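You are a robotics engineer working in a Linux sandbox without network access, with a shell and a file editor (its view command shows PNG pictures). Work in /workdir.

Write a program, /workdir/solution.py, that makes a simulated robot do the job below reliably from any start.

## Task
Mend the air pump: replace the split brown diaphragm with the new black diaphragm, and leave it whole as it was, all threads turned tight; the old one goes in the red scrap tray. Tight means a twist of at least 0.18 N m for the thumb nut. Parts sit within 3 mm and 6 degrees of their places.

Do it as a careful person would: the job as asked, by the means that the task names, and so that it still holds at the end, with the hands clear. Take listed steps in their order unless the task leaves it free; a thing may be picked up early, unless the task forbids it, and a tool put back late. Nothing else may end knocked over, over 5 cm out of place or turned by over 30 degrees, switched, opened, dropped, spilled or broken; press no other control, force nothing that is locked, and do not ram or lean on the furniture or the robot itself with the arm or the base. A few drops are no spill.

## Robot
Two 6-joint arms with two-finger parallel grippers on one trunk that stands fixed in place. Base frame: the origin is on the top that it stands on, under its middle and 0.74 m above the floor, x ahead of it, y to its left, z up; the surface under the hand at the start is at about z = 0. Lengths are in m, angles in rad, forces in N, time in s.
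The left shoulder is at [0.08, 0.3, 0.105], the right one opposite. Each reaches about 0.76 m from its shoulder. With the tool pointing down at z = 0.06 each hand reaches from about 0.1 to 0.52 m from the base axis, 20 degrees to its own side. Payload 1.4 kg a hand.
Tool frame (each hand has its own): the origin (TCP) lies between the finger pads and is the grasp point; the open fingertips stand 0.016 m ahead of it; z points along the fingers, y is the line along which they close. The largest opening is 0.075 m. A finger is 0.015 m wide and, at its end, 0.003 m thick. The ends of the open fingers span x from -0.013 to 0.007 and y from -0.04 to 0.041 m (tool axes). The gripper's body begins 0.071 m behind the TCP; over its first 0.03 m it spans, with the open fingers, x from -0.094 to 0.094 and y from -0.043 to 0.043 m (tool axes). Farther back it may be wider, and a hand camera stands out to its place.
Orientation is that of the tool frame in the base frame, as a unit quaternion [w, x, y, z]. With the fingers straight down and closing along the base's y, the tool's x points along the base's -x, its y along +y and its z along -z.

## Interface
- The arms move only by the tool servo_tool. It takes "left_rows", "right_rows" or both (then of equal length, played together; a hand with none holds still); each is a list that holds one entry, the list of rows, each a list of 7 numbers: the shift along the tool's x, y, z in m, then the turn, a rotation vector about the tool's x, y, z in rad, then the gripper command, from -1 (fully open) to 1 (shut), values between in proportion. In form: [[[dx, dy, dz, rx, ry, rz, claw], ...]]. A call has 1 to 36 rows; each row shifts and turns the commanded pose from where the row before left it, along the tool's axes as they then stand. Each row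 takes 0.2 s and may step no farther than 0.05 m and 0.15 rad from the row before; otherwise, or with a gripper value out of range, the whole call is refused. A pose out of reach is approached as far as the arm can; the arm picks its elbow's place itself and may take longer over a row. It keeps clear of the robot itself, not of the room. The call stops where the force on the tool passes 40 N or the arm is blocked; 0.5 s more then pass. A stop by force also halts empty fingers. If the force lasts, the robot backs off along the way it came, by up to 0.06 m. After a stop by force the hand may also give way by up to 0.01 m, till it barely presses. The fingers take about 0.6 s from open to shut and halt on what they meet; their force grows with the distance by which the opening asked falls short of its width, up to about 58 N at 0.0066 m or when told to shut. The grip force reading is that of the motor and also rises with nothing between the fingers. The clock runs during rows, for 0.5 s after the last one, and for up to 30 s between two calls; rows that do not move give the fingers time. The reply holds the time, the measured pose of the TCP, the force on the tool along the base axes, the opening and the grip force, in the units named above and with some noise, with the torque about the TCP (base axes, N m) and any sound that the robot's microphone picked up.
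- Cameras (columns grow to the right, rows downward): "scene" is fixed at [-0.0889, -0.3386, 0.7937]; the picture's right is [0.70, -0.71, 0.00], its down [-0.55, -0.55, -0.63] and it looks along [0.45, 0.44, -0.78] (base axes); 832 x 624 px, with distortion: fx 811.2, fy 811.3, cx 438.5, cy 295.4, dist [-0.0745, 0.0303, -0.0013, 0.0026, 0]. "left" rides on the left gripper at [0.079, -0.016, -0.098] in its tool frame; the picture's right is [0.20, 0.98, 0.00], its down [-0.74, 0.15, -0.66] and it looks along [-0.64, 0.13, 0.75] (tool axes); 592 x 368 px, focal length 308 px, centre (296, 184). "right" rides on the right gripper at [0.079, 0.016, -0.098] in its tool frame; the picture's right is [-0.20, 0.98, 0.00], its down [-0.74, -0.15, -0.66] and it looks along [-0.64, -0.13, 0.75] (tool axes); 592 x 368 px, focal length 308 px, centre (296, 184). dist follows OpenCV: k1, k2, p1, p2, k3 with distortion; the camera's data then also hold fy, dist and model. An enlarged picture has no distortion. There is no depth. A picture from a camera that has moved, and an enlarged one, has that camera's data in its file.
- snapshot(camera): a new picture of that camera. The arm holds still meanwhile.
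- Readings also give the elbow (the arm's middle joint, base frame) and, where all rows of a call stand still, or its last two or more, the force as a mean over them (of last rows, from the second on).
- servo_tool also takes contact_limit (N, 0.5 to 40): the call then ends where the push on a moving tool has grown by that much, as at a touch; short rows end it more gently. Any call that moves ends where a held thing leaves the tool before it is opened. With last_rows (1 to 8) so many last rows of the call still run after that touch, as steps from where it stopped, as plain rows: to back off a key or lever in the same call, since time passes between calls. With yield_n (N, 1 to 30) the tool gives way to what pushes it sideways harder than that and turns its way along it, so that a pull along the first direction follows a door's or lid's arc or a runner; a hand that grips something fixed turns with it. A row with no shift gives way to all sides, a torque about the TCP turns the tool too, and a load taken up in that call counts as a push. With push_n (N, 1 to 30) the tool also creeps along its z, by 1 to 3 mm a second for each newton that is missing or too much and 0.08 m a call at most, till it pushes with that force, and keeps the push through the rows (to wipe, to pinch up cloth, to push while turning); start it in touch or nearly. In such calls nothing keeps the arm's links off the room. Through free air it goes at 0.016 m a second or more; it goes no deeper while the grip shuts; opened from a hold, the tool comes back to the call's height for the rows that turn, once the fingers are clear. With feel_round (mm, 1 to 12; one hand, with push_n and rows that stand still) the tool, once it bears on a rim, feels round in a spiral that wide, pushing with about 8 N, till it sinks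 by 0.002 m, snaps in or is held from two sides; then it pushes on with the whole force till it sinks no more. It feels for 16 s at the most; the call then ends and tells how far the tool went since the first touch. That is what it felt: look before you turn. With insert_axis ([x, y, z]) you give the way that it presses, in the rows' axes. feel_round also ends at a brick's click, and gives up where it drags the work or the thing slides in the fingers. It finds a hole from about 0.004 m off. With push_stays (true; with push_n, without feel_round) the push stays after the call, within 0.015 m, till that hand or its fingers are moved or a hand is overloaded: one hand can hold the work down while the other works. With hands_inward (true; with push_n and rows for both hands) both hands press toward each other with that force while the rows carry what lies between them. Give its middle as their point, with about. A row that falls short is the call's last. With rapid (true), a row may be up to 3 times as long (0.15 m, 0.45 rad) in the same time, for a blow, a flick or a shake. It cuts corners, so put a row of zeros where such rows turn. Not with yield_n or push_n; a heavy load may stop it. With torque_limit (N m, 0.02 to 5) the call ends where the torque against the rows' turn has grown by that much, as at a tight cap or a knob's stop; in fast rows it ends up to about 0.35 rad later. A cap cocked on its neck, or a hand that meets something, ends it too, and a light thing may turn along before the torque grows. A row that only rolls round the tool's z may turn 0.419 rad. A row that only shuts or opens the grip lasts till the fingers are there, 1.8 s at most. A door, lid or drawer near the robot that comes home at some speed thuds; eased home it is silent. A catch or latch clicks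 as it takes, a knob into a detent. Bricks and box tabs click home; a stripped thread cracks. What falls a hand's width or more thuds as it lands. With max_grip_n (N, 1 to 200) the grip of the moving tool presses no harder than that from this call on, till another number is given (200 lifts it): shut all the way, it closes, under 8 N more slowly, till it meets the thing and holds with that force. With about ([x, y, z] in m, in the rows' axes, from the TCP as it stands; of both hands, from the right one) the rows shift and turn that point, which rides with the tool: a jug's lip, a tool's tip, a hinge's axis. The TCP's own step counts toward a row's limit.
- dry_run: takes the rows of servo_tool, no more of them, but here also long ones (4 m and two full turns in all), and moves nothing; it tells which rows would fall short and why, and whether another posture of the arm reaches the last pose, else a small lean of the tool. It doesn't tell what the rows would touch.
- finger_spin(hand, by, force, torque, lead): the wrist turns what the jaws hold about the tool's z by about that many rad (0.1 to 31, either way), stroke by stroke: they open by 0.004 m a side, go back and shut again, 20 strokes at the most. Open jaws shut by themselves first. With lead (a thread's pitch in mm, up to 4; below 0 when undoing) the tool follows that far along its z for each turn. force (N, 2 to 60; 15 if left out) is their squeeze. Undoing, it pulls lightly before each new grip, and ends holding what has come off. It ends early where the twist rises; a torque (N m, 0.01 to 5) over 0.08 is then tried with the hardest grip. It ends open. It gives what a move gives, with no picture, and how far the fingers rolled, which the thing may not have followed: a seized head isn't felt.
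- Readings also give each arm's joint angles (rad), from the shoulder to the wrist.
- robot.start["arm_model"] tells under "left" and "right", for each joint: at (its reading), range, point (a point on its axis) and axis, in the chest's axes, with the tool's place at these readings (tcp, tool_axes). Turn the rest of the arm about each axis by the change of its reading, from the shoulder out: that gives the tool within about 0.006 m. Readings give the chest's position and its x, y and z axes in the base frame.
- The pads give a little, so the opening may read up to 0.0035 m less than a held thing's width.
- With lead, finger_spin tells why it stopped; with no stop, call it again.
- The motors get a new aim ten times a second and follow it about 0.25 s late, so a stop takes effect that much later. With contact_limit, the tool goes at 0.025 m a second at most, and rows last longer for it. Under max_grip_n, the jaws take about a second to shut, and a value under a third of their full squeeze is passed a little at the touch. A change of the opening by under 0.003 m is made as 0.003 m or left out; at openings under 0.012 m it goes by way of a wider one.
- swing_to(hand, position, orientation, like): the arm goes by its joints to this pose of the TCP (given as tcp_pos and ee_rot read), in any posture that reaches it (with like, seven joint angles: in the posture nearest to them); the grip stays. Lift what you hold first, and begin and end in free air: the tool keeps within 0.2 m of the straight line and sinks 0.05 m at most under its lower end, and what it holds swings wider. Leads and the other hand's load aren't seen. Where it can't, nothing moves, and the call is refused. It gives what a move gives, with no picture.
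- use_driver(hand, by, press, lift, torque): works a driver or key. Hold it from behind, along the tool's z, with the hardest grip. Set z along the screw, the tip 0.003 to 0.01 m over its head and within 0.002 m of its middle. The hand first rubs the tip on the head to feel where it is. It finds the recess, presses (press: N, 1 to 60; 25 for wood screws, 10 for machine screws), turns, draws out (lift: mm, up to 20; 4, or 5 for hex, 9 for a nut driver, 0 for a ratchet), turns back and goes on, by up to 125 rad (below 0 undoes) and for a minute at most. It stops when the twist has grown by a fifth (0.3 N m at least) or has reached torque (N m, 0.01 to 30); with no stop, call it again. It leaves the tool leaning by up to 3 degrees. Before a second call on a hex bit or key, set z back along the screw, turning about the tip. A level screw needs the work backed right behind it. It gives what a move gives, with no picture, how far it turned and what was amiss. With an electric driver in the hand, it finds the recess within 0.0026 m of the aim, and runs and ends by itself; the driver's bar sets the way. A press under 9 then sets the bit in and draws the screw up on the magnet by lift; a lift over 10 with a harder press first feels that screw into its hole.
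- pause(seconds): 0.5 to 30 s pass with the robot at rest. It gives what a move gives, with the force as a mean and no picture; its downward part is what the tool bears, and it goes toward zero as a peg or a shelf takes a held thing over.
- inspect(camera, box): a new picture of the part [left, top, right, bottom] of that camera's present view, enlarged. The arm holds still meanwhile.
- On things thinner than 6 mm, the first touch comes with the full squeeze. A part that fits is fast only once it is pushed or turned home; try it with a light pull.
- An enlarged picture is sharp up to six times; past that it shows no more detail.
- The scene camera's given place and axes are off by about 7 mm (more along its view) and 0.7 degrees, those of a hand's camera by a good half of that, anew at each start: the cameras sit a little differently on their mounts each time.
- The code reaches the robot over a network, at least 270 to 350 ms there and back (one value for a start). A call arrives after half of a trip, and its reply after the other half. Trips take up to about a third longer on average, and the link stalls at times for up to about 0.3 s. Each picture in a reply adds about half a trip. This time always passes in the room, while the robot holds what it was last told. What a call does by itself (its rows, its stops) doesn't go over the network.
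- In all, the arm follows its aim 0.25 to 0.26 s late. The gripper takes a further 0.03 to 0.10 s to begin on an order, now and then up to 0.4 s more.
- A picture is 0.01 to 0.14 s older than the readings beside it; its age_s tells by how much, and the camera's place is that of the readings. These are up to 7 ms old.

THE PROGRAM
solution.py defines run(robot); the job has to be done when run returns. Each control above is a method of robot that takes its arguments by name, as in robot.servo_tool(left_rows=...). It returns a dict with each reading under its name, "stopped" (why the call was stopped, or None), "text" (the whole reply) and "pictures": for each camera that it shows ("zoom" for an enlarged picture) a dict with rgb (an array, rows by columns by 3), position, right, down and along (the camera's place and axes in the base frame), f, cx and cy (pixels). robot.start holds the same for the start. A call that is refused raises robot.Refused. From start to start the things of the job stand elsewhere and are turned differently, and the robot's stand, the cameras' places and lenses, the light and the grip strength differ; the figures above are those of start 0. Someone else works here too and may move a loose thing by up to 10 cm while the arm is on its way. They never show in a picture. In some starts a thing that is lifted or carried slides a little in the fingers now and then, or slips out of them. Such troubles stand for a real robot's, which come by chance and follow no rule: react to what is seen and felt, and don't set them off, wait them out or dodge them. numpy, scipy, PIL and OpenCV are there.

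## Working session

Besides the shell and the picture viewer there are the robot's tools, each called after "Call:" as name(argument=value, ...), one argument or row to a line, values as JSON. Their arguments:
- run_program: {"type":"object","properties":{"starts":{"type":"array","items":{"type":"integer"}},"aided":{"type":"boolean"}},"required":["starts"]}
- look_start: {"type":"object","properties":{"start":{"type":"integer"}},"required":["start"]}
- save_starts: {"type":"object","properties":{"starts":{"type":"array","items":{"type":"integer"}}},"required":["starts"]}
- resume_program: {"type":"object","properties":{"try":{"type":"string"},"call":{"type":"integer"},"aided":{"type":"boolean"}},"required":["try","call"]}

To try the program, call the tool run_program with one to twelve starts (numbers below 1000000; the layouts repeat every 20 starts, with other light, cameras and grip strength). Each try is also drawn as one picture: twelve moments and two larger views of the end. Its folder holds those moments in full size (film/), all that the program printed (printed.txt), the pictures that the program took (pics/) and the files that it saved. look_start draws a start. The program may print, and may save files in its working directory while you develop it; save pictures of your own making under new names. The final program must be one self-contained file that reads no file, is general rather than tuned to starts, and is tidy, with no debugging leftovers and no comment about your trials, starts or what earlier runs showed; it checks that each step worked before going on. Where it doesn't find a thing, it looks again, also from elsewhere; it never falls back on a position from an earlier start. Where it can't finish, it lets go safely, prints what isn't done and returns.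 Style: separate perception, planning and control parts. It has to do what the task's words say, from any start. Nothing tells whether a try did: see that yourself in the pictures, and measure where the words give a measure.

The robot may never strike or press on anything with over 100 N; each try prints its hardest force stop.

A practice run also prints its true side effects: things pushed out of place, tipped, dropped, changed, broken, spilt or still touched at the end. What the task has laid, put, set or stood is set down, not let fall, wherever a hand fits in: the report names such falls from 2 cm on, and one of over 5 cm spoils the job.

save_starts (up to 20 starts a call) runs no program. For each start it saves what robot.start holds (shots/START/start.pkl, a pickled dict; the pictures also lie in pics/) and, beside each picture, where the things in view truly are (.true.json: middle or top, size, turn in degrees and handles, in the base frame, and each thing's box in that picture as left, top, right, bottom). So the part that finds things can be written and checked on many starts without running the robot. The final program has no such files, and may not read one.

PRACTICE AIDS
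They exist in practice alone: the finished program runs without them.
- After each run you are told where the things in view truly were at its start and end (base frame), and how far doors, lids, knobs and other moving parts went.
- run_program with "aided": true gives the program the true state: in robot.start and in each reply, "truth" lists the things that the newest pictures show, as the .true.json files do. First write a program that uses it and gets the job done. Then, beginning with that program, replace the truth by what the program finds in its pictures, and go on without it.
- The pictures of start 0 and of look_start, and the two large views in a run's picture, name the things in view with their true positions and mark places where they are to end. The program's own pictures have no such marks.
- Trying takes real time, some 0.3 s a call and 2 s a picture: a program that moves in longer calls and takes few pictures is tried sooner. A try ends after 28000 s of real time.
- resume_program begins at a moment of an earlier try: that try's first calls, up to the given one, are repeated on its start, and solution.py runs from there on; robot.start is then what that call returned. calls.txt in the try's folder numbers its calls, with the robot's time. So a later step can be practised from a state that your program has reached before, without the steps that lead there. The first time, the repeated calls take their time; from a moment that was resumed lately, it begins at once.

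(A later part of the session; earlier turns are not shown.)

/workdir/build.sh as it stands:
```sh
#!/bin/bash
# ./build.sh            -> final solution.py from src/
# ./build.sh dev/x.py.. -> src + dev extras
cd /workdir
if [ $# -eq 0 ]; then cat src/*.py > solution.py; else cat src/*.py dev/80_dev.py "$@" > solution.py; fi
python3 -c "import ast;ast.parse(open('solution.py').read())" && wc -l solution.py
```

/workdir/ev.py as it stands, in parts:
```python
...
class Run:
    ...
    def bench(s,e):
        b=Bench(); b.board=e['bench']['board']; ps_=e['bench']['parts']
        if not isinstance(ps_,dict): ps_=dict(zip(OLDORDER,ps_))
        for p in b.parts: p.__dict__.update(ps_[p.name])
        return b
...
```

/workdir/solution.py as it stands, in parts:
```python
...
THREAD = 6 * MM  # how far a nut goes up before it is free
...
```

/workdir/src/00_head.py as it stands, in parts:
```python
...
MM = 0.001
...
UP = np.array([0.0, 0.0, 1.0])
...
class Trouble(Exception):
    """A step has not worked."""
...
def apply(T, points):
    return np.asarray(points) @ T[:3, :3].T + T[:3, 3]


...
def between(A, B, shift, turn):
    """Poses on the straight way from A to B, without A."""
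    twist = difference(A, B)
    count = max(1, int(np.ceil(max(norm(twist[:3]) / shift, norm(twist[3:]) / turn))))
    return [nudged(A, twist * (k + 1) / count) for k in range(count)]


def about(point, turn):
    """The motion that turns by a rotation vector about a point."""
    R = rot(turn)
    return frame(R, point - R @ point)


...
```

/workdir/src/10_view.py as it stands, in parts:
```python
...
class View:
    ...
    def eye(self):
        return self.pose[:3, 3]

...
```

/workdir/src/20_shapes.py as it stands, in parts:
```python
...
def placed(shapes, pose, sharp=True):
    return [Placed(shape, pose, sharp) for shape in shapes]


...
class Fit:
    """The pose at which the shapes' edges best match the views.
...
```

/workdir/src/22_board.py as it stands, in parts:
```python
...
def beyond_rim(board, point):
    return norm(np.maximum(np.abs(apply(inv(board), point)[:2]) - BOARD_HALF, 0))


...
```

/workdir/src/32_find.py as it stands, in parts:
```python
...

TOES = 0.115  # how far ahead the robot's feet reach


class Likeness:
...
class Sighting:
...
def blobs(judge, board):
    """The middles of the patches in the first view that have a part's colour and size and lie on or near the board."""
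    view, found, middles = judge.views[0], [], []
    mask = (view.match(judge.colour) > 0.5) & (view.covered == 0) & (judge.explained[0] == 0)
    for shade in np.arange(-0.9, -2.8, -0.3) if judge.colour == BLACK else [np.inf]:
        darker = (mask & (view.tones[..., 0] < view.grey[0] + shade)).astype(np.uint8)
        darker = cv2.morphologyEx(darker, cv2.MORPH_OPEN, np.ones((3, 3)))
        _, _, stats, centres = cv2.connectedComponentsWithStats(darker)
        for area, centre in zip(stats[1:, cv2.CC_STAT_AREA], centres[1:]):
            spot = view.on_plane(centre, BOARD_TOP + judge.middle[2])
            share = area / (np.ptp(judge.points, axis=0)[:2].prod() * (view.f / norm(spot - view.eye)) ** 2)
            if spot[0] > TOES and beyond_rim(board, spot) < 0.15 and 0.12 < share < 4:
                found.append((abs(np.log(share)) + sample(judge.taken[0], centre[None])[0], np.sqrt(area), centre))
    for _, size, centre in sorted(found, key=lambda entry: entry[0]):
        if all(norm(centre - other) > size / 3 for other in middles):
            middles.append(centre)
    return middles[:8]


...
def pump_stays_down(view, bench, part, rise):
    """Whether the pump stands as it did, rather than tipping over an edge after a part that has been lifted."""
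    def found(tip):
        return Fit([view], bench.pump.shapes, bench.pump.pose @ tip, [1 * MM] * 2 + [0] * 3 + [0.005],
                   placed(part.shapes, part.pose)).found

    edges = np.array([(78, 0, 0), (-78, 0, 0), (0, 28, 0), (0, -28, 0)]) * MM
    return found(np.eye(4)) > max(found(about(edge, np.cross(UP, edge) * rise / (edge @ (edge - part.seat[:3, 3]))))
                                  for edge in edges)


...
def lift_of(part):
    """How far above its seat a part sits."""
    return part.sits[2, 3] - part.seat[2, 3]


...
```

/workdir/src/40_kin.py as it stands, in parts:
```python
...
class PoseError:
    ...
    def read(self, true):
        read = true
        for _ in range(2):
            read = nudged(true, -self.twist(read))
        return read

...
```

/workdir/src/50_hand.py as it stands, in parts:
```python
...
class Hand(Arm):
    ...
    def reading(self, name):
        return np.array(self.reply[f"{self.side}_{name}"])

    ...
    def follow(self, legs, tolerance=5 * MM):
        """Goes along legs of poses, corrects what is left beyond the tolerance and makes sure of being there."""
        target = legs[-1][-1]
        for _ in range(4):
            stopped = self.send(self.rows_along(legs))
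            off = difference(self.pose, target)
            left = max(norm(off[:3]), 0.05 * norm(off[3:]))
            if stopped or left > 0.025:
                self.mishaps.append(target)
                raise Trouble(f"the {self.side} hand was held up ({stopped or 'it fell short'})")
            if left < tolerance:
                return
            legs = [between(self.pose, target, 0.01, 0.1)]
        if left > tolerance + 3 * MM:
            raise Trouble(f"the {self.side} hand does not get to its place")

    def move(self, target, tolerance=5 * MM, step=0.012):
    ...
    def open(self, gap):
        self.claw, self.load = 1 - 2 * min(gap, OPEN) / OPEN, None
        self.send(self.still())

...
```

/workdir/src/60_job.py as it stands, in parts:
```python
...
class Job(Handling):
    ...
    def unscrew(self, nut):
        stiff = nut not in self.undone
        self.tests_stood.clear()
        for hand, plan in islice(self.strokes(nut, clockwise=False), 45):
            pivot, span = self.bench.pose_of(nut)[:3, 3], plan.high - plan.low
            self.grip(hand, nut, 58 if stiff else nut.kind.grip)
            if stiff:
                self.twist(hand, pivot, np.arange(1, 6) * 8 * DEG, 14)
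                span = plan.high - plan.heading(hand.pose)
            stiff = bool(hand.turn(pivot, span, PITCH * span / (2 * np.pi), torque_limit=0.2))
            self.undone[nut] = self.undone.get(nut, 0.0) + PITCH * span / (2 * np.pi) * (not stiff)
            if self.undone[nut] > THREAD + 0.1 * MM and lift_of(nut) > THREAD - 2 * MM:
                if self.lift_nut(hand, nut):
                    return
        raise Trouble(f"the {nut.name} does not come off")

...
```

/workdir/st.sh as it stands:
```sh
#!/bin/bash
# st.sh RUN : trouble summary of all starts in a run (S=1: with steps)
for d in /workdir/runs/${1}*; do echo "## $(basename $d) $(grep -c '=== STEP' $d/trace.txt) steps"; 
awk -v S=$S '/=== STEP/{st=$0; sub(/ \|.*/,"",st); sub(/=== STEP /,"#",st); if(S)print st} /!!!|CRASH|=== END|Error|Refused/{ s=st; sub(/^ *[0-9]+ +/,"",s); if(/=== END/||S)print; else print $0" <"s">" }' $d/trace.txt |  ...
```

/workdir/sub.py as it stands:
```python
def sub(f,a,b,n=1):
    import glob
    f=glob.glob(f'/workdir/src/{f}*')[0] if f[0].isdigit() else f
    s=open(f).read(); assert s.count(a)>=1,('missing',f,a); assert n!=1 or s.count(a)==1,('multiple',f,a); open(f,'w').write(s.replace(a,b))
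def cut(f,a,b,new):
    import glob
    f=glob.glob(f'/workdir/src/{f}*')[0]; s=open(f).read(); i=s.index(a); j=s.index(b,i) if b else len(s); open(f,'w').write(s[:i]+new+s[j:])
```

```bash
cd /workdir; cat > e.py <<'E'
exec(open('sub.py').read())
sub('32_find','''    def found(tip):
        return Fit([view], bench.pump.shapes, bench.pump.pose @ tip, [1 * MM] * 2 + [0] * 3 + [0.005],
                   placed(part.shapes, part.pose)).found

    edges = np.array([(78, 0, 0), (-78, 0, 0), (0, 28, 0), (0, -28, 0)]) * MM
    return found(np.eye(4)) > max(found(about(edge, np.cross(UP, edge) * rise / (edge @ (edge - part.seat[:3, 3]))))
                                  for edge in edges)
''','''    def support(tip):
        return Fit([view], bench.pump.shapes, bench.pump.pose @ tip, [1 * MM] * 2 + [0] * 3 + [0.005],
                   placed(part.shapes, part.pose)).support

    edges = np.array([(78, 0, 0), (-78, 0, 0), (0, 28, 0), (0, -28, 0)]) * MM
    tips = [about(edge, np.cross(UP, edge) * rise / (edge @ (edge - part.seat[:3, 3]))) for edge in edges]
    return support(np.eye(4)) > min(0.55, max(support(tip) for tip in tips))
''')
sub('32_find','''            if spot[0] > TOES and beyond_rim(board, spot) < 0.15 and 0.12 < share < 4:
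''','''            near = spot[0] > TOES and beyond_rim(board, spot) < 0.15 and apply(inv(board), spot)[1] < LEAFLET
            if near and 0.12 < share < 4:
''')
sub('32_find','''TOES = 0.115  # how far ahead the robot's feet reach
''','''TOES = 0.115  # how far ahead the robot's feet reach
LEAFLET = 0.2  # how far behind the board's middle the leaflet, with its pictures of the parts, begins at the latest
''')
sub('60_job','''            if self.undone[nut] > THREAD + 0.1 * MM and lift_of(nut) > THREAD - 2 * MM:
''','''            if not stiff and self.undone[nut] > THREAD + 0.1 * MM and lift_of(nut) > THREAD - 2 * MM:
''')
sub('50_hand','''            if stopped or left > 0.025:
                self.mishaps.append(target)
                raise Trouble(f"the {self.side} hand was held up ({stopped or 'it fell short'})")
            if left < tolerance:
                return
            legs = [between(self.pose, target, 0.01, 0.1)]
        if left > tolerance + 3 * MM:
            raise Trouble(f"the {self.side} hand does not get to its place")
''','''            blocked = stopped or left > 0.06 or left > 0.025 and norm(self.reading("ft_force")) > 10
            if blocked or left < tolerance:
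                break
            legs = [between(self.pose, target, 0.01, 0.1)]
        if blocked or left > tolerance + 3 * MM:
            self.mishaps.append(target)
            raise Trouble(f"the {self.side} hand does not get to its place ({stopped or 'it falls short'})")
''')
E
python3 e.py; grep -n "support" src/20_shapes.py; cat src/40_kin.py | sed -n 1,146p
```

```text
140:    the base's. `support` is the share of the edge points that were found. Light makes outlines swell or shrink a
168:        self.support = self.found / max(self.count, 1)

# ======================================================================================
# Planning: the arm's kinematics and how far its true pose lies from its readings
# ======================================================================================

WRIST = np.array([-0.044, 0, -0.1])  # a point on the axis about which the hand rolls, in the tool's frame


class Kinematics:
    """A yaw joint, three parallel pitch joints, and a wrist whose last two axes meet."""
    MARGINS = np.array([0.05, 0.05, 0.10, 0.10, 0.10, 0.06])
    STIFFNESS = np.array([80.0, 80, 80, 10, 10, 10])

    def __init__(self, model, chest):
        self.used = [i for i, axis in enumerate(model["axis"]) if any(axis)]
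        self.at = np.array(model["at"])[self.used]
        self.axes = np.array([unit(model["axis"][i]) for i in self.used]) @ chest[:3, :3].T
        self.points = apply(chest, np.array(model["point"])[self.used])
        self.low, self.high = np.array(model["range"])[self.used].T
        u, _, vt = np.linalg.svd(np.array(model["tool_axes"]).T)
        self.tool = chest @ frame(u @ vt, model["tcp"])
        a, p = self.axes, self.points
        self.wrist = p[5] + a[5] * ((p[4] - p[5]) @ a[5])
        self.wrist_in_tool = apply(inv(self.tool), self.wrist)
        self.base = p[0]

    def chain(self, q):
        """Joint axes, points on them and the tool's pose."""
        T, axes, points = np.eye(4), [], []
        for axis, point, angle in zip(self.axes, self.points, q - self.at):
            axes.append(T[:3, :3] @ axis)
            points.append(apply(T, point))
            T = T @ about(point, axis * angle)
        return np.array(axes), np.array(points), T @ self.tool

    def forward(self, q):
        return self.chain(q)[2]

    def inverse(self, T):
        """Joint angles with the elbow up, and the least room that a joint has left (below 0: out of reach)."""
        a, p = self.axes, self.points
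        normal, d = a[1], np.zeros(6)
        d[0] = angle_about(a[0], self.wrist - p[0], apply(T, self.wrist_in_tool) - p[0])
        T = about(p[0], -a[0] * d[0]) @ T
        turn = T[:3, :3] @ self.tool[:3, :3].T
        roll_axis = turn @ a[5]
        d[4] = ((np.arcsin(np.clip(roll_axis @ normal, -1, 1)) - np.arcsin(a[5] @ normal))
                * np.sign(np.cross(a[4], a[5]) @ normal))
        pitch = angle_about(normal, rot(a[4] * d[4]) @ a[5], roll_axis)
        d[5] = rotvec(rot(-a[4] * d[4]) @ rot(-normal * pitch) @ turn) @ a[5]
        reach = apply(T, self.wrist_in_tool) + rot(normal * pitch) @ (p[3] - self.wrist) - p[1]
        upper, fore = p[2] - p[1], p[3] - p[2]
        cosine = (reach @ reach - upper @ upper - fore @ fore) / (2 * norm(upper) * norm(fore))
        bent = angle_about(normal, upper, fore)
        d[2] = np.sign(bent) * np.arccos(np.clip(cosine, -1, 1)) - bent
        d[1] = angle_about(normal, upper + rot(normal * d[2]) @ fore, reach)
        d[3] = pitch - d[1] - d[2]
        q = self.at + d
        q[5] = wrap(q[5])
        room = (np.minimum(q - self.low, self.high - q) - self.MARGINS).min()
        return q, min(room, 3 * (0.97 - cosine))

    def loaded(self, T, force, point):
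        """The aim at which the soft joints, with the tool held at T, exert a force at a point."""
        q = self.inverse(T)[0]
        axes, points, _ = self.chain(q)
        return self.forward(q + np.cross(axes, apply(T, point) - points) @ force / self.STIFFNESS)


class PoseError:
    """Learns, from looks at the grid, the twist between the tool's read pose and its true one.

    A Kalman filter over joint offsets, joint sag and small offsets at the base and at the tool;
    what the last look leaves unexplained is applied near the pose where it was taken.
    """
    MEAN = np.r_[0, -0.007, 0.01, 0.015, 0, 0, -0.02, -0.035, -0.05, np.zeros(12)]
    SPREAD = np.r_[[0.025] * 6, [0.02] * 3, [0.016] * 2, 0.003, [0.007] * 2, 0.03, [0.001] * 3, [0.006] * 3]
    SCATTER = np.r_[[0.6 * MM] * 3, [0.003] * 3]
    CENTRE = np.array([0.3, 0, 0])

    def __init__(self, kinematics):
        self.kinematics = kinematics
        self.state, self.covariance = self.MEAN.copy(), np.diag(self.SPREAD ** 2)
        self.last = None

    def terms(self, read):
        axes, points, _ = self.kinematics.chain(self.kinematics.inverse(read)[0])
        tcp, R = read[:3, 3], read[:3, :3]
        joints = np.r_[np.cross(axes, tcp - points).T, axes.T]
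        levers = np.cross(axes, apply(read, WRIST) - points)[:, 2]
        return np.c_[joints, (joints * levers)[:, 1:4], lever_to(tcp - self.CENTRE), np.kron(np.eye(2), R)]

    def base(self):
        """Where the arm's foot seems to stand, to judge by the wrist's true place near it."""
        near = pointing_down(self.kinematics.base + [0.14, 0, 0], 0)
        return (self.kinematics.base + apply(self.true(near), WRIST) - apply(near, WRIST)) * [1, 1, 0]

    def twist(self, read):
        twist = self.terms(read) @ self.state
        if self.last is not None:
            apart = difference(self.last[0], read)
            twist += self.last[1] * np.exp(-(norm(apart[:3]) / 0.12) ** 2 - (norm(apart[3:]) / 0.9) ** 2)
        return twist

    def true(self, read):
        return nudged(read, self.twist(read))

    def read(self, true):
        read = true
        for _ in range(2):
            read = nudged(true, -self.twist(read))
        return read

    def doubt(self, read):
        A = self.terms(read)
        return A @ self.covariance @ A.T + np.diag(self.SCATTER ** 2)

    def learn(self, read, true, covariance):
        A, twist = self.terms(read), difference(read, true)
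        gain = self.covariance @ A.T @ inv(self.doubt(read) + covariance)
        self.state = self.state + gain @ (twist - A @ self.state)
        self.covariance = self.covariance - gain @ A @ self.covariance
        self.last = read, twist - A @ self.state


class Arm:
    """One arm's model, in terms of the tool's true pose."""

    def __init__(self, side, start):
        self.side = side
        chest = frame(np.array(start["chest axes"]).T, start["chest position"])
        self.kinematics = Kinematics(start["arm_model"][side], chest)
        self.error = PoseError(self.kinematics)
        self.base, self.mount, self.mishaps = self.kinematics.base * [1, 1, 0], np.eye(4), []

    def azimuth(self, point):
        return np.arctan2(point[1] - self.base[1], point[0] - self.base[0])

    def room(self, pose):
        return self.kinematics.inverse(self.error.read(pose))[1]

    def swing(self, start, goal):
        """Poses from start to goal with the joints turning evenly."""
        a, b = (self.kinematics.inverse(self.error.read(pose))[0] for pose in (start, goal))
        count = int(np.abs(b - a).max() / 0.1) + 1
        return [self.error.true(self.kinematics.forward(a + (b - a) * k / count)) for k in range(1, count)] + [goal]
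```

```bash
cd /workdir; python3 lint.py; awk 'length>120' src/*.py; timeout 500 python3 hs.py 4 19 2>&1 | tail -4; ./build.sh dev/full.py; cat dev/full.py
```

```text
unused globals []
unused attrs []
unknown attrs []
lines 2579 over 120: 0
4 ok 30s picks 7 
19 ok 27s picks 7 
2705 solution.py
def run(robot): main(robot)
```

Call:
run_program(
  starts=[60,62,63,65,66,67,69,71,73,76,78,79],
  aided=true,
)

```text
start 60: the program ran to its end; ended at 587 s after 246 calls; force stops 0; side effects: none; picture: runs/056_start60/film.png
truly, at the start (base frame, m): air pump chassis middle [0.308, 0.07, 0.043], turned -110.0 degrees; air pump cover middle [0.308, 0.07, 0.049], turned -110.0 degrees; new black diaphragm middle [0.266, 0.217, 0.022], turned -105.0 degrees; thumb nut middle [0.33, 0.132, 0.075], turned -110.0 degrees; thumb nut middle [0.285, 0.008, 0.075], turned -110.0 degrees; scrap top [0.29, -0.181, 0.013], turned -92.0 degrees; red scrap tray middle [0.29, -0.181, 0.02], turned -92.0 degrees; orange towel middle [0.439, 0.519, 0.022], its own corners [[0.529, 0.53, 0.003], [0.446, 0.619, 0.003], [0.355, 0.63, 0.022], [0.358, 0.391, 0.005]], 30% lying open; grey project board middle [0.358, 0.032, 0.005], turned -92.0 degrees; air pump leaflet middle [0.638, 0.029, 0.133], turned -93.0 degrees; cream laundry basket middle [0.59, -0.685, 0.045], turned 90.0 degrees
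truly, at the end (base frame, m): air pump chassis middle [0.307, 0.07, 0.043], turned -110.0 degrees; air pump cover middle [0.307, 0.07, 0.049], turned -110.0 degrees; new black diaphragm middle [0.266, 0.217, 0.022], turned -105.0 degrees; thumb nut middle [0.329, 0.132, 0.075], turned -110.0 degrees; thumb nut middle [0.34, 0.207, 0.017], turned 28.0 degrees; scrap top [0.29, -0.181, 0.013], turned -92.0 degrees; orange towel middle [0.439, 0.519, 0.022], its own corners [[0.529, 0.53, 0.003], [0.446, 0.619, 0.003], [0.355, 0.63, 0.022], [0.358, 0.391, 0.005]], 30% lying open; folded teal t-shirt middle [0.179, -0.719, 0.029], turned -89.0 degrees; folded teal t-shirt middle [0.196, -0.714, 0.009], turned -91.0 degrees; red scrap tray middle [0.29, -0.181, 0.02], turned -92.0 degrees

start 62: the program ran to its end; ended at 1648 s after 925 calls; force stops 0; side effects: none; picture: runs/056_start62/film.png
truly, at the start (base frame, m): air pump chassis middle [0.35, 0.086, 0.043], turned -98.0 degrees; air pump cover middle [0.35, 0.086, 0.049], turned -98.0 degrees; new black diaphragm middle [0.257, 0.3, 0.022], turned -3.0 degrees; thumb nut middle [0.36, 0.151, 0.075], turned -98.0 degrees; thumb nut middle [0.341, 0.021, 0.075], turned -98.0 degrees; scrap top [0.258, -0.116, 0.013], turned -88.0 degrees; grey project board middle [0.31, 0.101, 0.005], turned -88.0 degrees; red scrap tray middle [0.258, -0.116, 0.02], turned -88.0 degrees; air pump leaflet middle [0.588, 0.095, 0.133], turned -90.0 degrees; orange towel middle [0.389, 0.569, 0.022], its own corners [[0.479, 0.58, 0.003], [0.396, 0.669, 0.003], [0.305, 0.68, 0.022], [0.308, 0.441, 0.005]], 30% lying open; cream laundry basket middle [0.54, -0.635, 0.045], turned 90.0 degrees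; teal t-shirt middle [0.544, -0.658, 0.046], its own corners (two of the hem, then the upper outer ends) [[0.662, -0.655, 0.007], [0.533, -0.676, 0.005], [0.63, -0.528, 0.006], [0.622, -0.722, 0.005]], the middle of its top edge [0.428, -0.627, 0.007], 13% lying open
truly, at the end (base frame, m): air pump chassis middle [0.345, 0.087, 0.043], turned -101.0 degrees; air pump cover middle [0.345, 0.086, 0.049], turned -101.0 degrees; thumb nut middle [0.358, 0.152, 0.075], turned 69.0 degrees; thumb nut middle [0.332, 0.022, 0.075], turned -77.0 degrees; orange towel middle [0.389, 0.569, 0.022], its own corners [[0.479, 0.58, 0.003], [0.396, 0.669, 0.003], [0.305, 0.68, 0.022], [0.308, 0.441, 0.005]], 30% lying open; folded teal t-shirt middle [0.129, -0.669, 0.029], turned -89.0 degrees; folded teal t-shirt middle [0.146, -0.664, 0.009], turned -91.0 degrees; red scrap tray middle [0.258, -0.116, 0.02], turned -88.0 degrees; cream laundry basket middle [0.54, -0.635, 0.045], turned 90.0 degrees; teal t-shirt middle [0.544, -0.658, 0.046], its own corners (two of the hem, then the upper outer ends) [[0.662, -0.655, 0.007], [0.533, -0.676, 0.005], [0.63, -0.528, 0.006], [0.622, -0.722, 0.005]], the middle of its top edge [0.428, -0.627, 0.007], 13% lying open; grey project board middle [0.31, 0.101, 0.005], turned -88.0 degrees

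start 63: the program ran to its end; ended at 1506 s after 825 calls; force stops 0; side effects: none; picture: runs/056_start63/film.png
truly, at the start (base frame, m): air pump chassis middle [0.277, 0.054, 0.043], turned -70.0 degrees; air pump cover middle [0.277, 0.054, 0.049], turned -70.0 degrees; new black diaphragm middle [0.218, 0.329, 0.022], turned 43.0 degrees; thumb nut middle [0.255, 0.116, 0.075], turned -70.0 degrees; thumb nut middle [0.299, -0.008, 0.075], turned -70.0 degrees; scrap top [0.26, -0.115, 0.013], turned -90.0 degrees; grey project board middle [0.32, 0.1, 0.005], turned -90.0 degrees; red scrap tray middle [0.26, -0.115, 0.02], turned -90.0 degrees; air pump leaflet middle [0.585, 0.1, 0.133], turned -90.0 degrees; orange towel middle [0.389, 0.569, 0.022], its own corners [[0.479, 0.58, 0.003], [0.396, 0.669, 0.003], [0.305, 0.68, 0.022], [0.308, 0.441, 0.005]], 30% lying open; cream laundry basket middle [0.54, -0.635, 0.045], turned 90.0 degrees; teal t-shirt middle [0.544, -0.658, 0.046], its own corners (two of the hem, then the upper outer ends) [[0.662, -0.655, 0.007], [0.533, -0.676, 0.005], [0.63, -0.528, 0.006], [0.622, -0.722, 0.005]], the middle of its top edge [0.428, -0.627, 0.007], 13% lying open
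truly, at the end (base frame, m): air pump chassis middle [0.277, 0.055, 0.043], turned -71.0 degrees; air pump cover middle [0.276, 0.056, 0.049], turned -71.0 degrees; thumb nut middle [0.255, 0.118, 0.075], turned -59.0 degrees; thumb nut middle [0.298, -0.007, 0.075], turned -71.0 degrees; split brown diaphragm middle [0.259, -0.113, 0.026], turned 60.0 degrees; scrap top [0.258, -0.114, 0.013], turned -90.0 degrees; orange towel middle [0.389, 0.569, 0.022], its own corners [[0.479, 0.58, 0.003], [0.396, 0.669, 0.003], [0.305, 0.68, 0.022], [0.308, 0.441, 0.005]], 30% lying open; folded teal t-shirt middle [0.129, -0.669, 0.029], turned -89.0 degrees; folded teal t-shirt middle [0.146, -0.664, 0.009], turned -91.0 degrees; red scrap tray middle [0.258, -0.114, 0.02], turned -90.0 degrees; cream laundry basket middle [0.54, -0.635, 0.045], turned 90.0 degrees; teal t-shirt middle [0.544, -0.658, 0.046], its own corners (two of the hem, then the upper outer ends) [[0.662, -0.655, 0.007], [0.533, -0.676, 0.005], [0.63, -0.528, 0.006], [0.622, -0.722, 0.005]], the middle of its top edge [0.428, -0.627, 0.007], 13% lying open; grey project board middle [0.32, 0.1, 0.005], turned -90.0 degrees

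start 65: the program ran to its end; ended at 1733 s after 1058 calls; force stops 0; side effects: none; picture: runs/056_start65/film.png
truly, at the start (base frame, m): air pump chassis middle [0.351, 0.107, 0.043], turned -33.0 degrees; air pump cover middle [0.351, 0.107, 0.049], turned -33.0 degrees; new black diaphragm middle [0.163, 0.25, 0.018], turned 80.0 degrees; thumb nut middle [0.295, 0.143, 0.075], turned -33.0 degrees; grey project board middle [0.32, 0.1, 0.005], turned -90.0 degrees; red scrap tray middle [0.26, -0.115, 0.02], turned -90.0 degrees; air pump leaflet middle [0.584, 0.097, 0.133], turned -89.0 degrees; orange towel middle [0.389, 0.569, 0.022], its own corners [[0.479, 0.58, 0.003], [0.396, 0.669, 0.003], [0.305, 0.68, 0.022], [0.308, 0.441, 0.005]], 30% lying open; cream laundry basket middle [0.54, -0.635, 0.045], turned 90.0 degrees; teal t-shirt middle [0.544, -0.658, 0.046], its own corners (two of the hem, then the upper outer ends) [[0.662, -0.655, 0.007], [0.533, -0.676, 0.005], [0.63, -0.528, 0.006], [0.622, -0.722, 0.005]], the middle of its top edge [0.428, -0.627, 0.007], 13% lying open
truly, at the end (base frame, m): air pump chassis middle [0.344, 0.117, 0.043], turned -47.0 degrees; air pump cover middle [0.344, 0.116, 0.049], turned -47.0 degrees; thumb nut middle [0.299, 0.165, 0.075], turned -22.0 degrees; thumb nut middle [0.39, 0.068, 0.075], turned 85.0 degrees; split brown diaphragm middle [0.259, -0.113, 0.026], turned -15.0 degrees; scrap top [0.26, -0.114, 0.013], turned -90.0 degrees; orange towel middle [0.389, 0.569, 0.022], its own corners [[0.479, 0.58, 0.003], [0.396, 0.669, 0.003], [0.305, 0.68, 0.022], [0.308, 0.441, 0.005]], 30% lying open; folded teal t-shirt middle [0.129, -0.669, 0.029], turned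 -89.0 degrees; folded teal t-shirt middle [0.146, -0.664, 0.009], turned -91.0 degrees; red scrap tray middle [0.26, -0.114, 0.02], turned -90.0 degrees; cream laundry basket middle [0.54, -0.635, 0.045], turned 90.0 degrees; teal t-shirt middle [0.544, -0.658, 0.046], its own corners (two of the hem, then the upper outer ends) [[0.662, -0.655, 0.007], [0.533, -0.676, 0.005], [0.63, -0.528, 0.006], [0.622, -0.722, 0.005]], the middle of its top edge [0.428, -0.627, 0.007], 13% lying open; grey project board middle [0.32, 0.1, 0.005], turned -90.0 degrees

start 66: the program ran to its end; ended at 1757 s after 1017 calls; force stops 0; side effects: none; picture: runs/056_start66/film.png
truly, at the start (base frame, m): air pump chassis middle [0.356, 0.062, 0.043], turned -89.0 degrees; air pump cover middle [0.356, 0.062, 0.049], turned -89.0 degrees; new black diaphragm middle [0.209, 0.207, 0.018], turned 157.0 degrees; thumb nut middle [0.355, 0.128, 0.075], turned -89.0 degrees; thumb nut middle [0.357, -0.004, 0.075], turned -89.0 degrees; scrap top [0.308, -0.109, 0.013], turned 62.0 degrees; red scrap tray middle [0.308, -0.109, 0.02], turned 62.0 degrees; orange towel middle [0.439, 0.519, 0.022], its own corners [[0.529, 0.53, 0.003], [0.446, 0.619, 0.003], [0.355, 0.63, 0.022], [0.358, 0.391, 0.005]], 30% lying open; grey project board middle [0.361, 0.041, 0.005], turned -91.0 degrees; air pump leaflet middle [0.645, 0.021, 0.133], turned -89.0 degrees; cream laundry basket middle [0.59, -0.685, 0.045], turned 90.0 degrees
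truly, at the end (base frame, m): air pump chassis middle [0.356, 0.064, 0.043], turned -91.0 degrees; air pump cover middle [0.356, 0.063, 0.049], turned -90.0 degrees; thumb nut middle [0.357, 0.13, 0.075], turned -85.0 degrees; thumb nut middle [0.355, -0.002, 0.075], turned -44.0 degrees; split brown diaphragm middle [0.306, -0.11, 0.026], turned 17.0 degrees; scrap top [0.308, -0.109, 0.013], turned 62.0 degrees; orange towel middle [0.439, 0.519, 0.022], its own corners [[0.529, 0.53, 0.003], [0.446, 0.619, 0.003], [0.355, 0.63, 0.022], [0.358, 0.391, 0.005]], 30% lying open; folded teal t-shirt middle [0.179, -0.719, 0.029], turned -89.0 degrees; folded teal t-shirt middle [0.196, -0.714, 0.009], turned -91.0 degrees; red scrap tray middle [0.308, -0.109, 0.02], turned 62.0 degrees

start 67: the program ran to its end; ended at 2204 s after 1234 calls; force stops 0; side effects: none; picture: runs/056_start67/film.png
truly, at the start (base frame, m): air pump chassis middle [0.384, 0.034, 0.043], turned -84.0 degrees; air pump cover middle [0.384, 0.034, 0.049], turned -84.0 degrees; new black diaphragm middle [0.254, 0.218, 0.022], turned -142.0 degrees; thumb nut middle [0.377, 0.1, 0.075], turned -84.0 degrees; thumb nut middle [0.391, -0.031, 0.075], turned -84.0 degrees; red scrap tray middle [0.298, -0.133, 0.02], turned 169.0 degrees; orange towel middle [0.439, 0.519, 0.022], its own corners [[0.529, 0.53, 0.003], [0.446, 0.619, 0.003], [0.355, 0.63, 0.022], [0.358, 0.391, 0.005]], 30% lying open; air pump leaflet middle [0.639, 0.131, 0.133], turned -89.0 degrees; grey project board middle [0.371, 0.024, 0.005], turned -91.0 degrees; cream laundry basket middle [0.59, -0.685, 0.045], turned 90.0 degrees
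truly, at the end (base frame, m): air pump chassis middle [0.389, 0.036, 0.043], turned -85.0 degrees; air pump cover middle [0.389, 0.037, 0.049], turned -85.0 degrees; thumb nut middle [0.383, 0.102, 0.075], turned 49.0 degrees; thumb nut middle [0.395, -0.03, 0.075], turned 153.0 degrees; split brown diaphragm middle [0.298, -0.133, 0.026], turned 19.0 degrees; scrap top [0.298, -0.133, 0.013], turned 169.0 degrees; orange towel middle [0.439, 0.519, 0.022], its own corners [[0.529, 0.53, 0.003], [0.446, 0.619, 0.003], [0.355, 0.63, 0.022], [0.358, 0.391, 0.005]], 30% lying open; folded teal t-shirt middle [0.179, -0.719, 0.029], turned -89.0 degrees; folded teal t-shirt middle [0.196, -0.714, 0.009], turned -91.0 degrees; red scrap tray middle [0.298, -0.133, 0.02], turned 169.0 degrees

start 69: the program ran to its end; ended at 1635 s after 908 calls; force stops 0; side effects: none; picture: runs/056_start69/film.png
truly, at the start (base frame, m): air pump chassis middle [0.386, 0.132, 0.043], turned -109.0 degrees; air pump cover middle [0.386, 0.132, 0.049], turned -109.0 degrees; new black diaphragm middle [0.278, 0.131, 0.022], turned -99.0 degrees; thumb nut middle [0.407, 0.194, 0.075], turned -109.0 degrees; thumb nut middle [0.365, 0.07, 0.075], turned -109.0 degrees; scrap top [0.305, -0.188, 0.013], turned 21.0 degrees; orange towel middle [0.439, 0.419, 0.022], its own corners [[0.529, 0.43, 0.003], [0.446, 0.519, 0.003], [0.355, 0.53, 0.022], [0.358, 0.291, 0.005]], 30% lying open; red scrap tray middle [0.305, -0.188, 0.02], turned 21.0 degrees; grey project board middle [0.365, -0.032, 0.005], turned -89.0 degrees; air pump leaflet middle [0.634, -0.114, 0.133], turned -88.0 degrees
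truly, at the end (base frame, m): air pump chassis middle [0.386, 0.132, 0.043], turned -110.0 degrees; air pump cover middle [0.386, 0.132, 0.049], turned -110.0 degrees; thumb nut middle [0.408, 0.194, 0.075], turned -107.0 degrees; thumb nut middle [0.363, 0.07, 0.075], turned 4.0 degrees; split brown diaphragm middle [0.306, -0.188, 0.026], turned 97.0 degrees; scrap top [0.305, -0.188, 0.013], turned 21.0 degrees; orange towel middle [0.439, 0.419, 0.022], its own corners [[0.529, 0.43, 0.003], [0.446, 0.519, 0.003], [0.355, 0.53, 0.022], [0.358, 0.291, 0.005]], 30% lying open; red scrap tray middle [0.305, -0.188, 0.02], turned 21.0 degrees; folded teal t-shirt middle [0.179, -0.819, 0.029], turned -89.0 degrees; folded teal t-shirt middle [0.196, -0.814, 0.009], turned -91.0 degrees

start 71: the program ran to its end; ended at 1946 s after 1078 calls; force stops 0; side effects: none; picture: runs/056_start71/film.png
truly, at the start (base frame, m): air pump chassis middle [0.327, -0.166, 0.043], turned -62.0 degrees; air pump cover middle [0.327, -0.166, 0.049], turned -62.0 degrees; new black diaphragm middle [0.19, 0.05, 0.01], turned 97.0 degrees; thumb nut middle [0.296, -0.108, 0.075], turned -62.0 degrees; thumb nut middle [0.358, -0.224, 0.075], turned -62.0 degrees; scrap top [0.315, -0.331, 0.013], turned -89.0 degrees; orange towel middle [0.439, 0.369, 0.022], its own corners [[0.529, 0.38, 0.003], [0.446, 0.469, 0.003], [0.355, 0.48, 0.022], [0.358, 0.241, 0.005]], 30% lying open; red scrap tray middle [0.315, -0.331, 0.02], turned -89.0 degrees; grey project board middle [0.37, -0.115, 0.005], turned -89.0 degrees; air pump leaflet middle [0.642, -0.058, 0.133], turned -91.0 degrees
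truly, at the end (base frame, m): air pump chassis middle [0.325, -0.166, 0.043], turned -60.0 degrees; air pump cover middle [0.326, -0.167, 0.049], turned -60.0 degrees; thumb nut middle [0.292, -0.109, 0.075], turned 150.0 degrees; thumb nut middle [0.358, -0.223, 0.075], turned -152.0 degrees; split brown diaphragm middle [0.315, -0.333, 0.026], turned 76.0 degrees; scrap top [0.315, -0.332, 0.013], turned -89.0 degrees; red scrap tray middle [0.315, -0.332, 0.02], turned -89.0 degrees; orange towel middle [0.439, 0.369, 0.022], its own corners [[0.529, 0.38, 0.003], [0.446, 0.469, 0.003], [0.355, 0.48, 0.022], [0.358, 0.241, 0.005]], 30% lying open; grey project board middle [0.37, -0.116, 0.005], turned -89.0 degrees; folded teal t-shirt middle [0.179, -0.869, 0.029], turned -89.0 degrees; folded teal t-shirt middle [0.196, -0.864, 0.009], turned -91.0 degrees

start 73: the program ran to its end; ended at 148 s after 59 calls; force stops 0; side effects: none; picture: runs/056_start73/film.png
truly, at the start (base frame, m): air pump chassis middle [0.232, 0.058, 0.043], turned -112.0 degrees; air pump cover middle [0.232, 0.058, 0.049], turned -112.0 degrees; new black diaphragm middle [0.144, 0.306, 0.01], turned -122.0 degrees; thumb nut middle [0.256, 0.119, 0.075], turned -112.0 degrees; thumb nut middle [0.207, -0.003, 0.075], turned -112.0 degrees; scrap top [0.239, -0.111, 0.013], turned -93.0 degrees; grey project board middle [0.31, 0.101, 0.005], turned -93.0 degrees; air pump leaflet middle [0.585, 0.1, 0.133], turned -90.0 degrees; red scrap tray middle [0.239, -0.111, 0.02], turned -93.0 degrees; orange towel middle [0.389, 0.569, 0.022], its own corners [[0.479, 0.58, 0.003], [0.396, 0.669, 0.003], [0.305, 0.68, 0.022], [0.308, 0.441, 0.005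]], 30% lying open; cream laundry basket middle [0.54, -0.635, 0.045], turned 90.0 degrees; teal t-shirt middle [0.544, -0.658, 0.046], its own corners (two of the hem, then the upper outer ends) [[0.662, -0.655, 0.007], [0.533, -0.676, 0.005], [0.63, -0.528, 0.006], [0.622, -0.722, 0.005]], the middle of its top edge [0.428, -0.627, 0.007], 13% lying open
truly, at the end (base frame, m): air pump chassis middle [0.232, 0.058, 0.043], turned -112.0 degrees; air pump cover middle [0.232, 0.058, 0.049], turned -112.0 degrees; new black diaphragm middle [0.144, 0.306, 0.01], turned -122.0 degrees; thumb nut middle [0.256, 0.119, 0.075], turned -112.0 degrees; thumb nut middle [0.207, -0.003, 0.075], turned -112.0 degrees; scrap top [0.239, -0.111, 0.013], turned -93.0 degrees; orange towel middle [0.389, 0.569, 0.022], its own corners [[0.479, 0.58, 0.003], [0.396, 0.669, 0.003], [0.305, 0.68, 0.022], [0.308, 0.441, 0.005]], 30% lying open; folded teal t-shirt middle [0.129, -0.669, 0.029], turned -89.0 degrees; folded teal t-shirt middle [0.146, -0.664, 0.009], turned -91.0 degrees; red scrap tray middle [0.239, -0.111, 0.02], turned -93.0 degrees; cream laundry basket middle [0.54, -0.635, 0.045], turned 90.0 degrees; grey project board middle [0.31, 0.101, 0.005], turned -93.0 degrees; teal t-shirt middle [0.544, -0.658, 0.046], its own corners (two of the hem, then the upper outer ends) [[0.662, -0.655, 0.007], [0.533, -0.676, 0.005], [0.63, -0.528, 0.006], [0.622, -0.722, 0.005]], the middle of its top edge [0.428, -0.627, 0.007], 13% lying open

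start 76: the program ran to its end; ended at 1531 s after 845 calls; force stops 0; side effects: none; picture: runs/056_start76/film.png
truly, at the start (base frame, m): air pump chassis middle [0.303, 0.057, 0.043], turned -136.0 degrees; air pump cover middle [0.303, 0.057, 0.049], turned -136.0 degrees; new black diaphragm middle [0.237, 0.281, 0.022], turned 68.0 degrees; thumb nut middle [0.351, 0.103, 0.075], turned -136.0 degrees; thumb nut middle [0.256, 0.011, 0.075], turned -136.0 degrees; scrap top [0.243, -0.14, 0.013], turned -91.0 degrees; red scrap tray middle [0.243, -0.14, 0.02], turned -91.0 degrees; grey project board middle [0.305, 0.074, 0.005], turned -91.0 degrees; orange towel middle [0.389, 0.569, 0.022], its own corners [[0.479, 0.58, 0.003], [0.396, 0.669, 0.003], [0.305, 0.68, 0.022], [0.308, 0.441, 0.005]], 30% lying open; air pump leaflet middle [0.58, 0.048, 0.133], turned -88.0 degrees; cream laundry basket middle [0.54, -0.635, 0.045], turned 90.0 degrees; teal t-shirt middle [0.544, -0.658, 0.046], its own corners (two of the hem, then the upper outer ends) [[0.662, -0.655, 0.007], [0.533, -0.676, 0.005], [0.63, -0.528, 0.006], [0.622, -0.722, 0.005]], the middle of its top edge [0.428, -0.627, 0.007], 13% lying open
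truly, at the end (base frame, m): air pump chassis middle [0.305, 0.057, 0.043], turned -138.0 degrees; air pump cover middle [0.306, 0.057, 0.049], turned -138.0 degrees; thumb nut middle [0.354, 0.101, 0.075], turned -127.0 degrees; thumb nut middle [0.256, 0.012, 0.075], turned 83.0 degrees; orange towel middle [0.389, 0.569, 0.022], its own corners [[0.479, 0.58, 0.003], [0.396, 0.669, 0.003], [0.305, 0.68, 0.022], [0.308, 0.441, 0.005]], 30% lying open; red scrap tray middle [0.243, -0.14, 0.02], turned -91.0 degrees; folded teal t-shirt middle [0.129, -0.669, 0.029], turned -89.0 degrees; folded teal t-shirt middle [0.146, -0.664, 0.009], turned -91.0 degrees; cream laundry basket middle [0.54, -0.635, 0.045], turned 90.0 degrees; teal t-shirt middle [0.544, -0.658, 0.046], its own corners (two of the hem, then the upper outer ends) [[0.662, -0.655, 0.007], [0.533, -0.676, 0.005], [0.63, -0.528, 0.006], [0.622, -0.722, 0.005]], the middle of its top edge [0.428, -0.627, 0.007], 13% lying open; grey project board middle [0.305, 0.074, 0.005], turned -91.0 degrees

start 78: the program ran to its end; ended at 1487 s after 829 calls; force stops 0; side effects: none; picture: runs/056_start78/film.png
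truly, at the start (base frame, m): air pump chassis middle [0.367, 0.12, 0.043], turned -91.0 degrees; air pump cover middle [0.367, 0.12, 0.049], turned -91.0 degrees; new black diaphragm middle [0.292, 0.271, 0.022], turned -94.0 degrees; thumb nut middle [0.369, 0.186, 0.075], turned -91.0 degrees; thumb nut middle [0.365, 0.054, 0.075], turned -91.0 degrees; scrap top [0.257, -0.089, 0.013], turned 66.0 degrees; orange towel middle [0.439, 0.519, 0.022], its own corners [[0.529, 0.53, 0.003], [0.446, 0.619, 0.003], [0.355, 0.63, 0.022], [0.358, 0.391, 0.005]], 30% lying open; grey project board middle [0.37, 0.051, 0.005], turned -90.0 degrees; red scrap tray middle [0.257, -0.089, 0.02], turned 66.0 degrees; air pump leaflet middle [0.639, -0.001, 0.133], turned -89.0 degrees; cream laundry basket middle [0.59, -0.685, 0.045], turned 90.0 degrees
truly, at the end (base frame, m): air pump chassis middle [0.366, 0.12, 0.043], turned -92.0 degrees; air pump cover middle [0.366, 0.119, 0.049], turned -93.0 degrees; thumb nut middle [0.369, 0.186, 0.075], turned 174.0 degrees; thumb nut middle [0.363, 0.054, 0.075], turned 86.0 degrees; split brown diaphragm middle [0.258, -0.09, 0.026], turned -129.0 degrees; scrap top [0.257, -0.089, 0.013], turned 66.0 degrees; orange towel middle [0.439, 0.519, 0.022], its own corners [[0.529, 0.53, 0.003], [0.446, 0.619, 0.003], [0.355, 0.63, 0.022], [0.358, 0.391, 0.005]], 30% lying open; folded teal t-shirt middle [0.179, -0.719, 0.029], turned -89.0 degrees; folded teal t-shirt middle [0.196, -0.714, 0.009], turned -91.0 degrees; red scrap tray middle [0.257, -0.089, 0.02], turned 66.0 degrees

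start 79: the program ran to its end; ended at 1528 s after 854 calls; force stops 0; side effects: none; picture: runs/056_start79/film.png
truly, at the start (base frame, m): air pump chassis middle [0.314, -0.209, 0.043], turned -32.0 degrees; air pump cover middle [0.314, -0.209, 0.049], turned -32.0 degrees; new black diaphragm middle [0.25, 0.045, 0.022], turned 38.0 degrees; thumb nut middle [0.259, -0.174, 0.075], turned -32.0 degrees; thumb nut middle [0.37, -0.245, 0.075], turned -32.0 degrees; orange towel middle [0.389, 0.269, 0.022], its own corners [[0.479, 0.28, 0.003], [0.396, 0.369, 0.003], [0.305, 0.38, 0.022], [0.308, 0.141, 0.005]], 30% lying open; grey project board middle [0.313, -0.199, 0.005], turned -88.0 degrees; air pump leaflet middle [0.583, -0.185, 0.133], turned -91.0 degrees; red scrap tray middle [0.261, -0.416, 0.02], turned -88.0 degrees
truly, at the end (base frame, m): air pump chassis middle [0.307, -0.222, 0.043], turned -39.0 degrees; magnet arm middle [0.305, -0.221, 0.052], turned -39.0 degrees; air pump cover middle [0.306, -0.222, 0.049], turned -39.0 degrees; thumb nut middle [0.256, -0.18, 0.075], turned 134.0 degrees; thumb nut middle [0.358, -0.264, 0.075], turned 121.0 degrees; split brown diaphragm middle [0.263, -0.416, 0.026], turned 2.0 degrees; scrap top [0.261, -0.416, 0.013], turned -88.0 degrees; red scrap tray middle [0.261, -0.416, 0.02], turned -88.0 degrees; orange towel middle [0.389, 0.269, 0.022], its own corners [[0.479, 0.28, 0.003], [0.396, 0.369, 0.003], [0.305, 0.38, 0.022], [0.308, 0.141, 0.005]], 30% lying open; grey project board middle [0.312, -0.2, 0.005], turned -88.0 degrees
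```

```bash
cd /workdir; ./st.sh 056 | cut -c1-170
```

```text
## 056_start60 26 steps
 161 thumb nut 1 has slipped out of left hand. <#5 take off thumb nut 1>
 170 thumb nut 1 seems to lie where no hand can move it. <#7 stand thumb nut 1 in a free place>
 178 thumb nut 1 seems to lie where no hand can move it. <#9 stand thumb nut 1 in a free place>
 188 thumb nut 1 seems to lie where no hand can move it. <#11 stand thumb nut 1 in a free place>
 196 thumb nut 1 seems to lie where no hand can move it. <#13 stand thumb nut 1 in a free place>
 204 thumb nut 1 seems to lie where no hand can move it. <#15 stand thumb nut 1 in a free place>
 212 thumb nut 1 seems to lie where no hand can move it. <#17 stand thumb nut 1 in a free place>
 220 thumb nut 1 seems to lie where no hand can move it. <#19 stand thumb nut 1 in a free place>
 228 thumb nut 1 seems to lie where no hand can move it. <#21 stand thumb nut 1 in a free place>
 236 thumb nut 1 seems to lie where no hand can move it. <#23 stand thumb nut 1 in a free place>
 245 thumb nut 1 seems to lie where no hand can move it. <#25 stand thumb nut 1 in a free place>
 246 === END UNDONE find thumb nut 1 real 692s cpu 111s sim 586s
## 056_start62 21 steps
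 454 lever has slipped out of left hand. <#11 fit lever>
 925 === END DONE real 2022s cpu 150s sim 1648s
## 056_start63 18 steps
 825 === END DONE real 1833s cpu 145s sim 1506s
## 056_start65 19 steps
1058 === END DONE real 2193s cpu 146s sim 1733s
## 056_start66 19 steps
1017 === END DONE real 2285s cpu 140s sim 1757s
## 056_start67 25 steps
 329 lever has slipped out of left hand. <#8 take off lever>
 347 lever seems to lie where no hand can move it. <#10 stand lever in a free place>
 505 cover is not to be seen where it was. <#16 fit cover>
1234 === END DONE real 2996s cpu 196s sim 2203s
## 056_start69 22 steps
 386 new diaphragm has moved. <#9 put old diaphragm in scrap tray>
 908 === END DONE real 1984s cpu 144s sim 1635s
## 056_start71 27 steps
 369 new diaphragm has moved. <#9 take off cover>
 656 thumb nut 1 does not go onto its pins. <#16 screw on and tighten thumb nut 1>
 690 thumb nut 1 does not go onto its pins. <#17 screw on and tighten thumb nut 1>
 831 pump has no stud where nut came down. <#19 screw on and tighten thumb nut 2>
 875 thumb nut 2 does not go onto its pins. <#21 screw on and tighten thumb nut 2>
 908 thumb nut 2 does not go onto its pins. <#22 screw on and tighten thumb nut 2>
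1078 === END DONE real 2498s cpu 217s sim 1946s
## 056_start73 15 steps
 49 there is no clear way for left hand. <#5 stand new diaphragm in a free place>
 50 there is no clear way for left hand. <#6 stand new diaphragm in a free place>
 51 there is no clear way for left hand. <#7 stand new diaphragm in a free place>
 52 there is no clear way for left hand. <#8 stand new diaphragm in a free place>
 53 there is no clear way for left hand. <#9 stand new diaphragm in a free place>
 54 there is no clear way for left hand. <#10 stand new diaphragm in a free place>
 55 there is no clear way for left hand. <#11 stand new diaphragm in a free place>
 56 there is no clear way for left hand. <#12 stand new diaphragm in a free place>
 57 there is no clear way for left hand. <#13 stand new diaphragm in a free place>
 58 there is no clear way for left hand. <#14 stand new diaphragm in a free place>
 59 === END UNDONE stand new diaphragm in a free place real 199s cpu 40s sim 148s
## 056_start76 20 steps
 845 === END DONE real 1915s cpu 134s sim 1531s
## 056_start78 19 steps
 333 new diaphragm has moved. <#8 take off lever>
 829 === END DONE real 1850s cpu 135s sim 1487s
## 056_start79 20 steps
 303 new diaphragm has moved. <#7 take off cover>
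 322 right hand does not get to its place (it falls short). <#9 take off lever>
 854 === END DONE real 1950s cpu 131s sim 1528s
```

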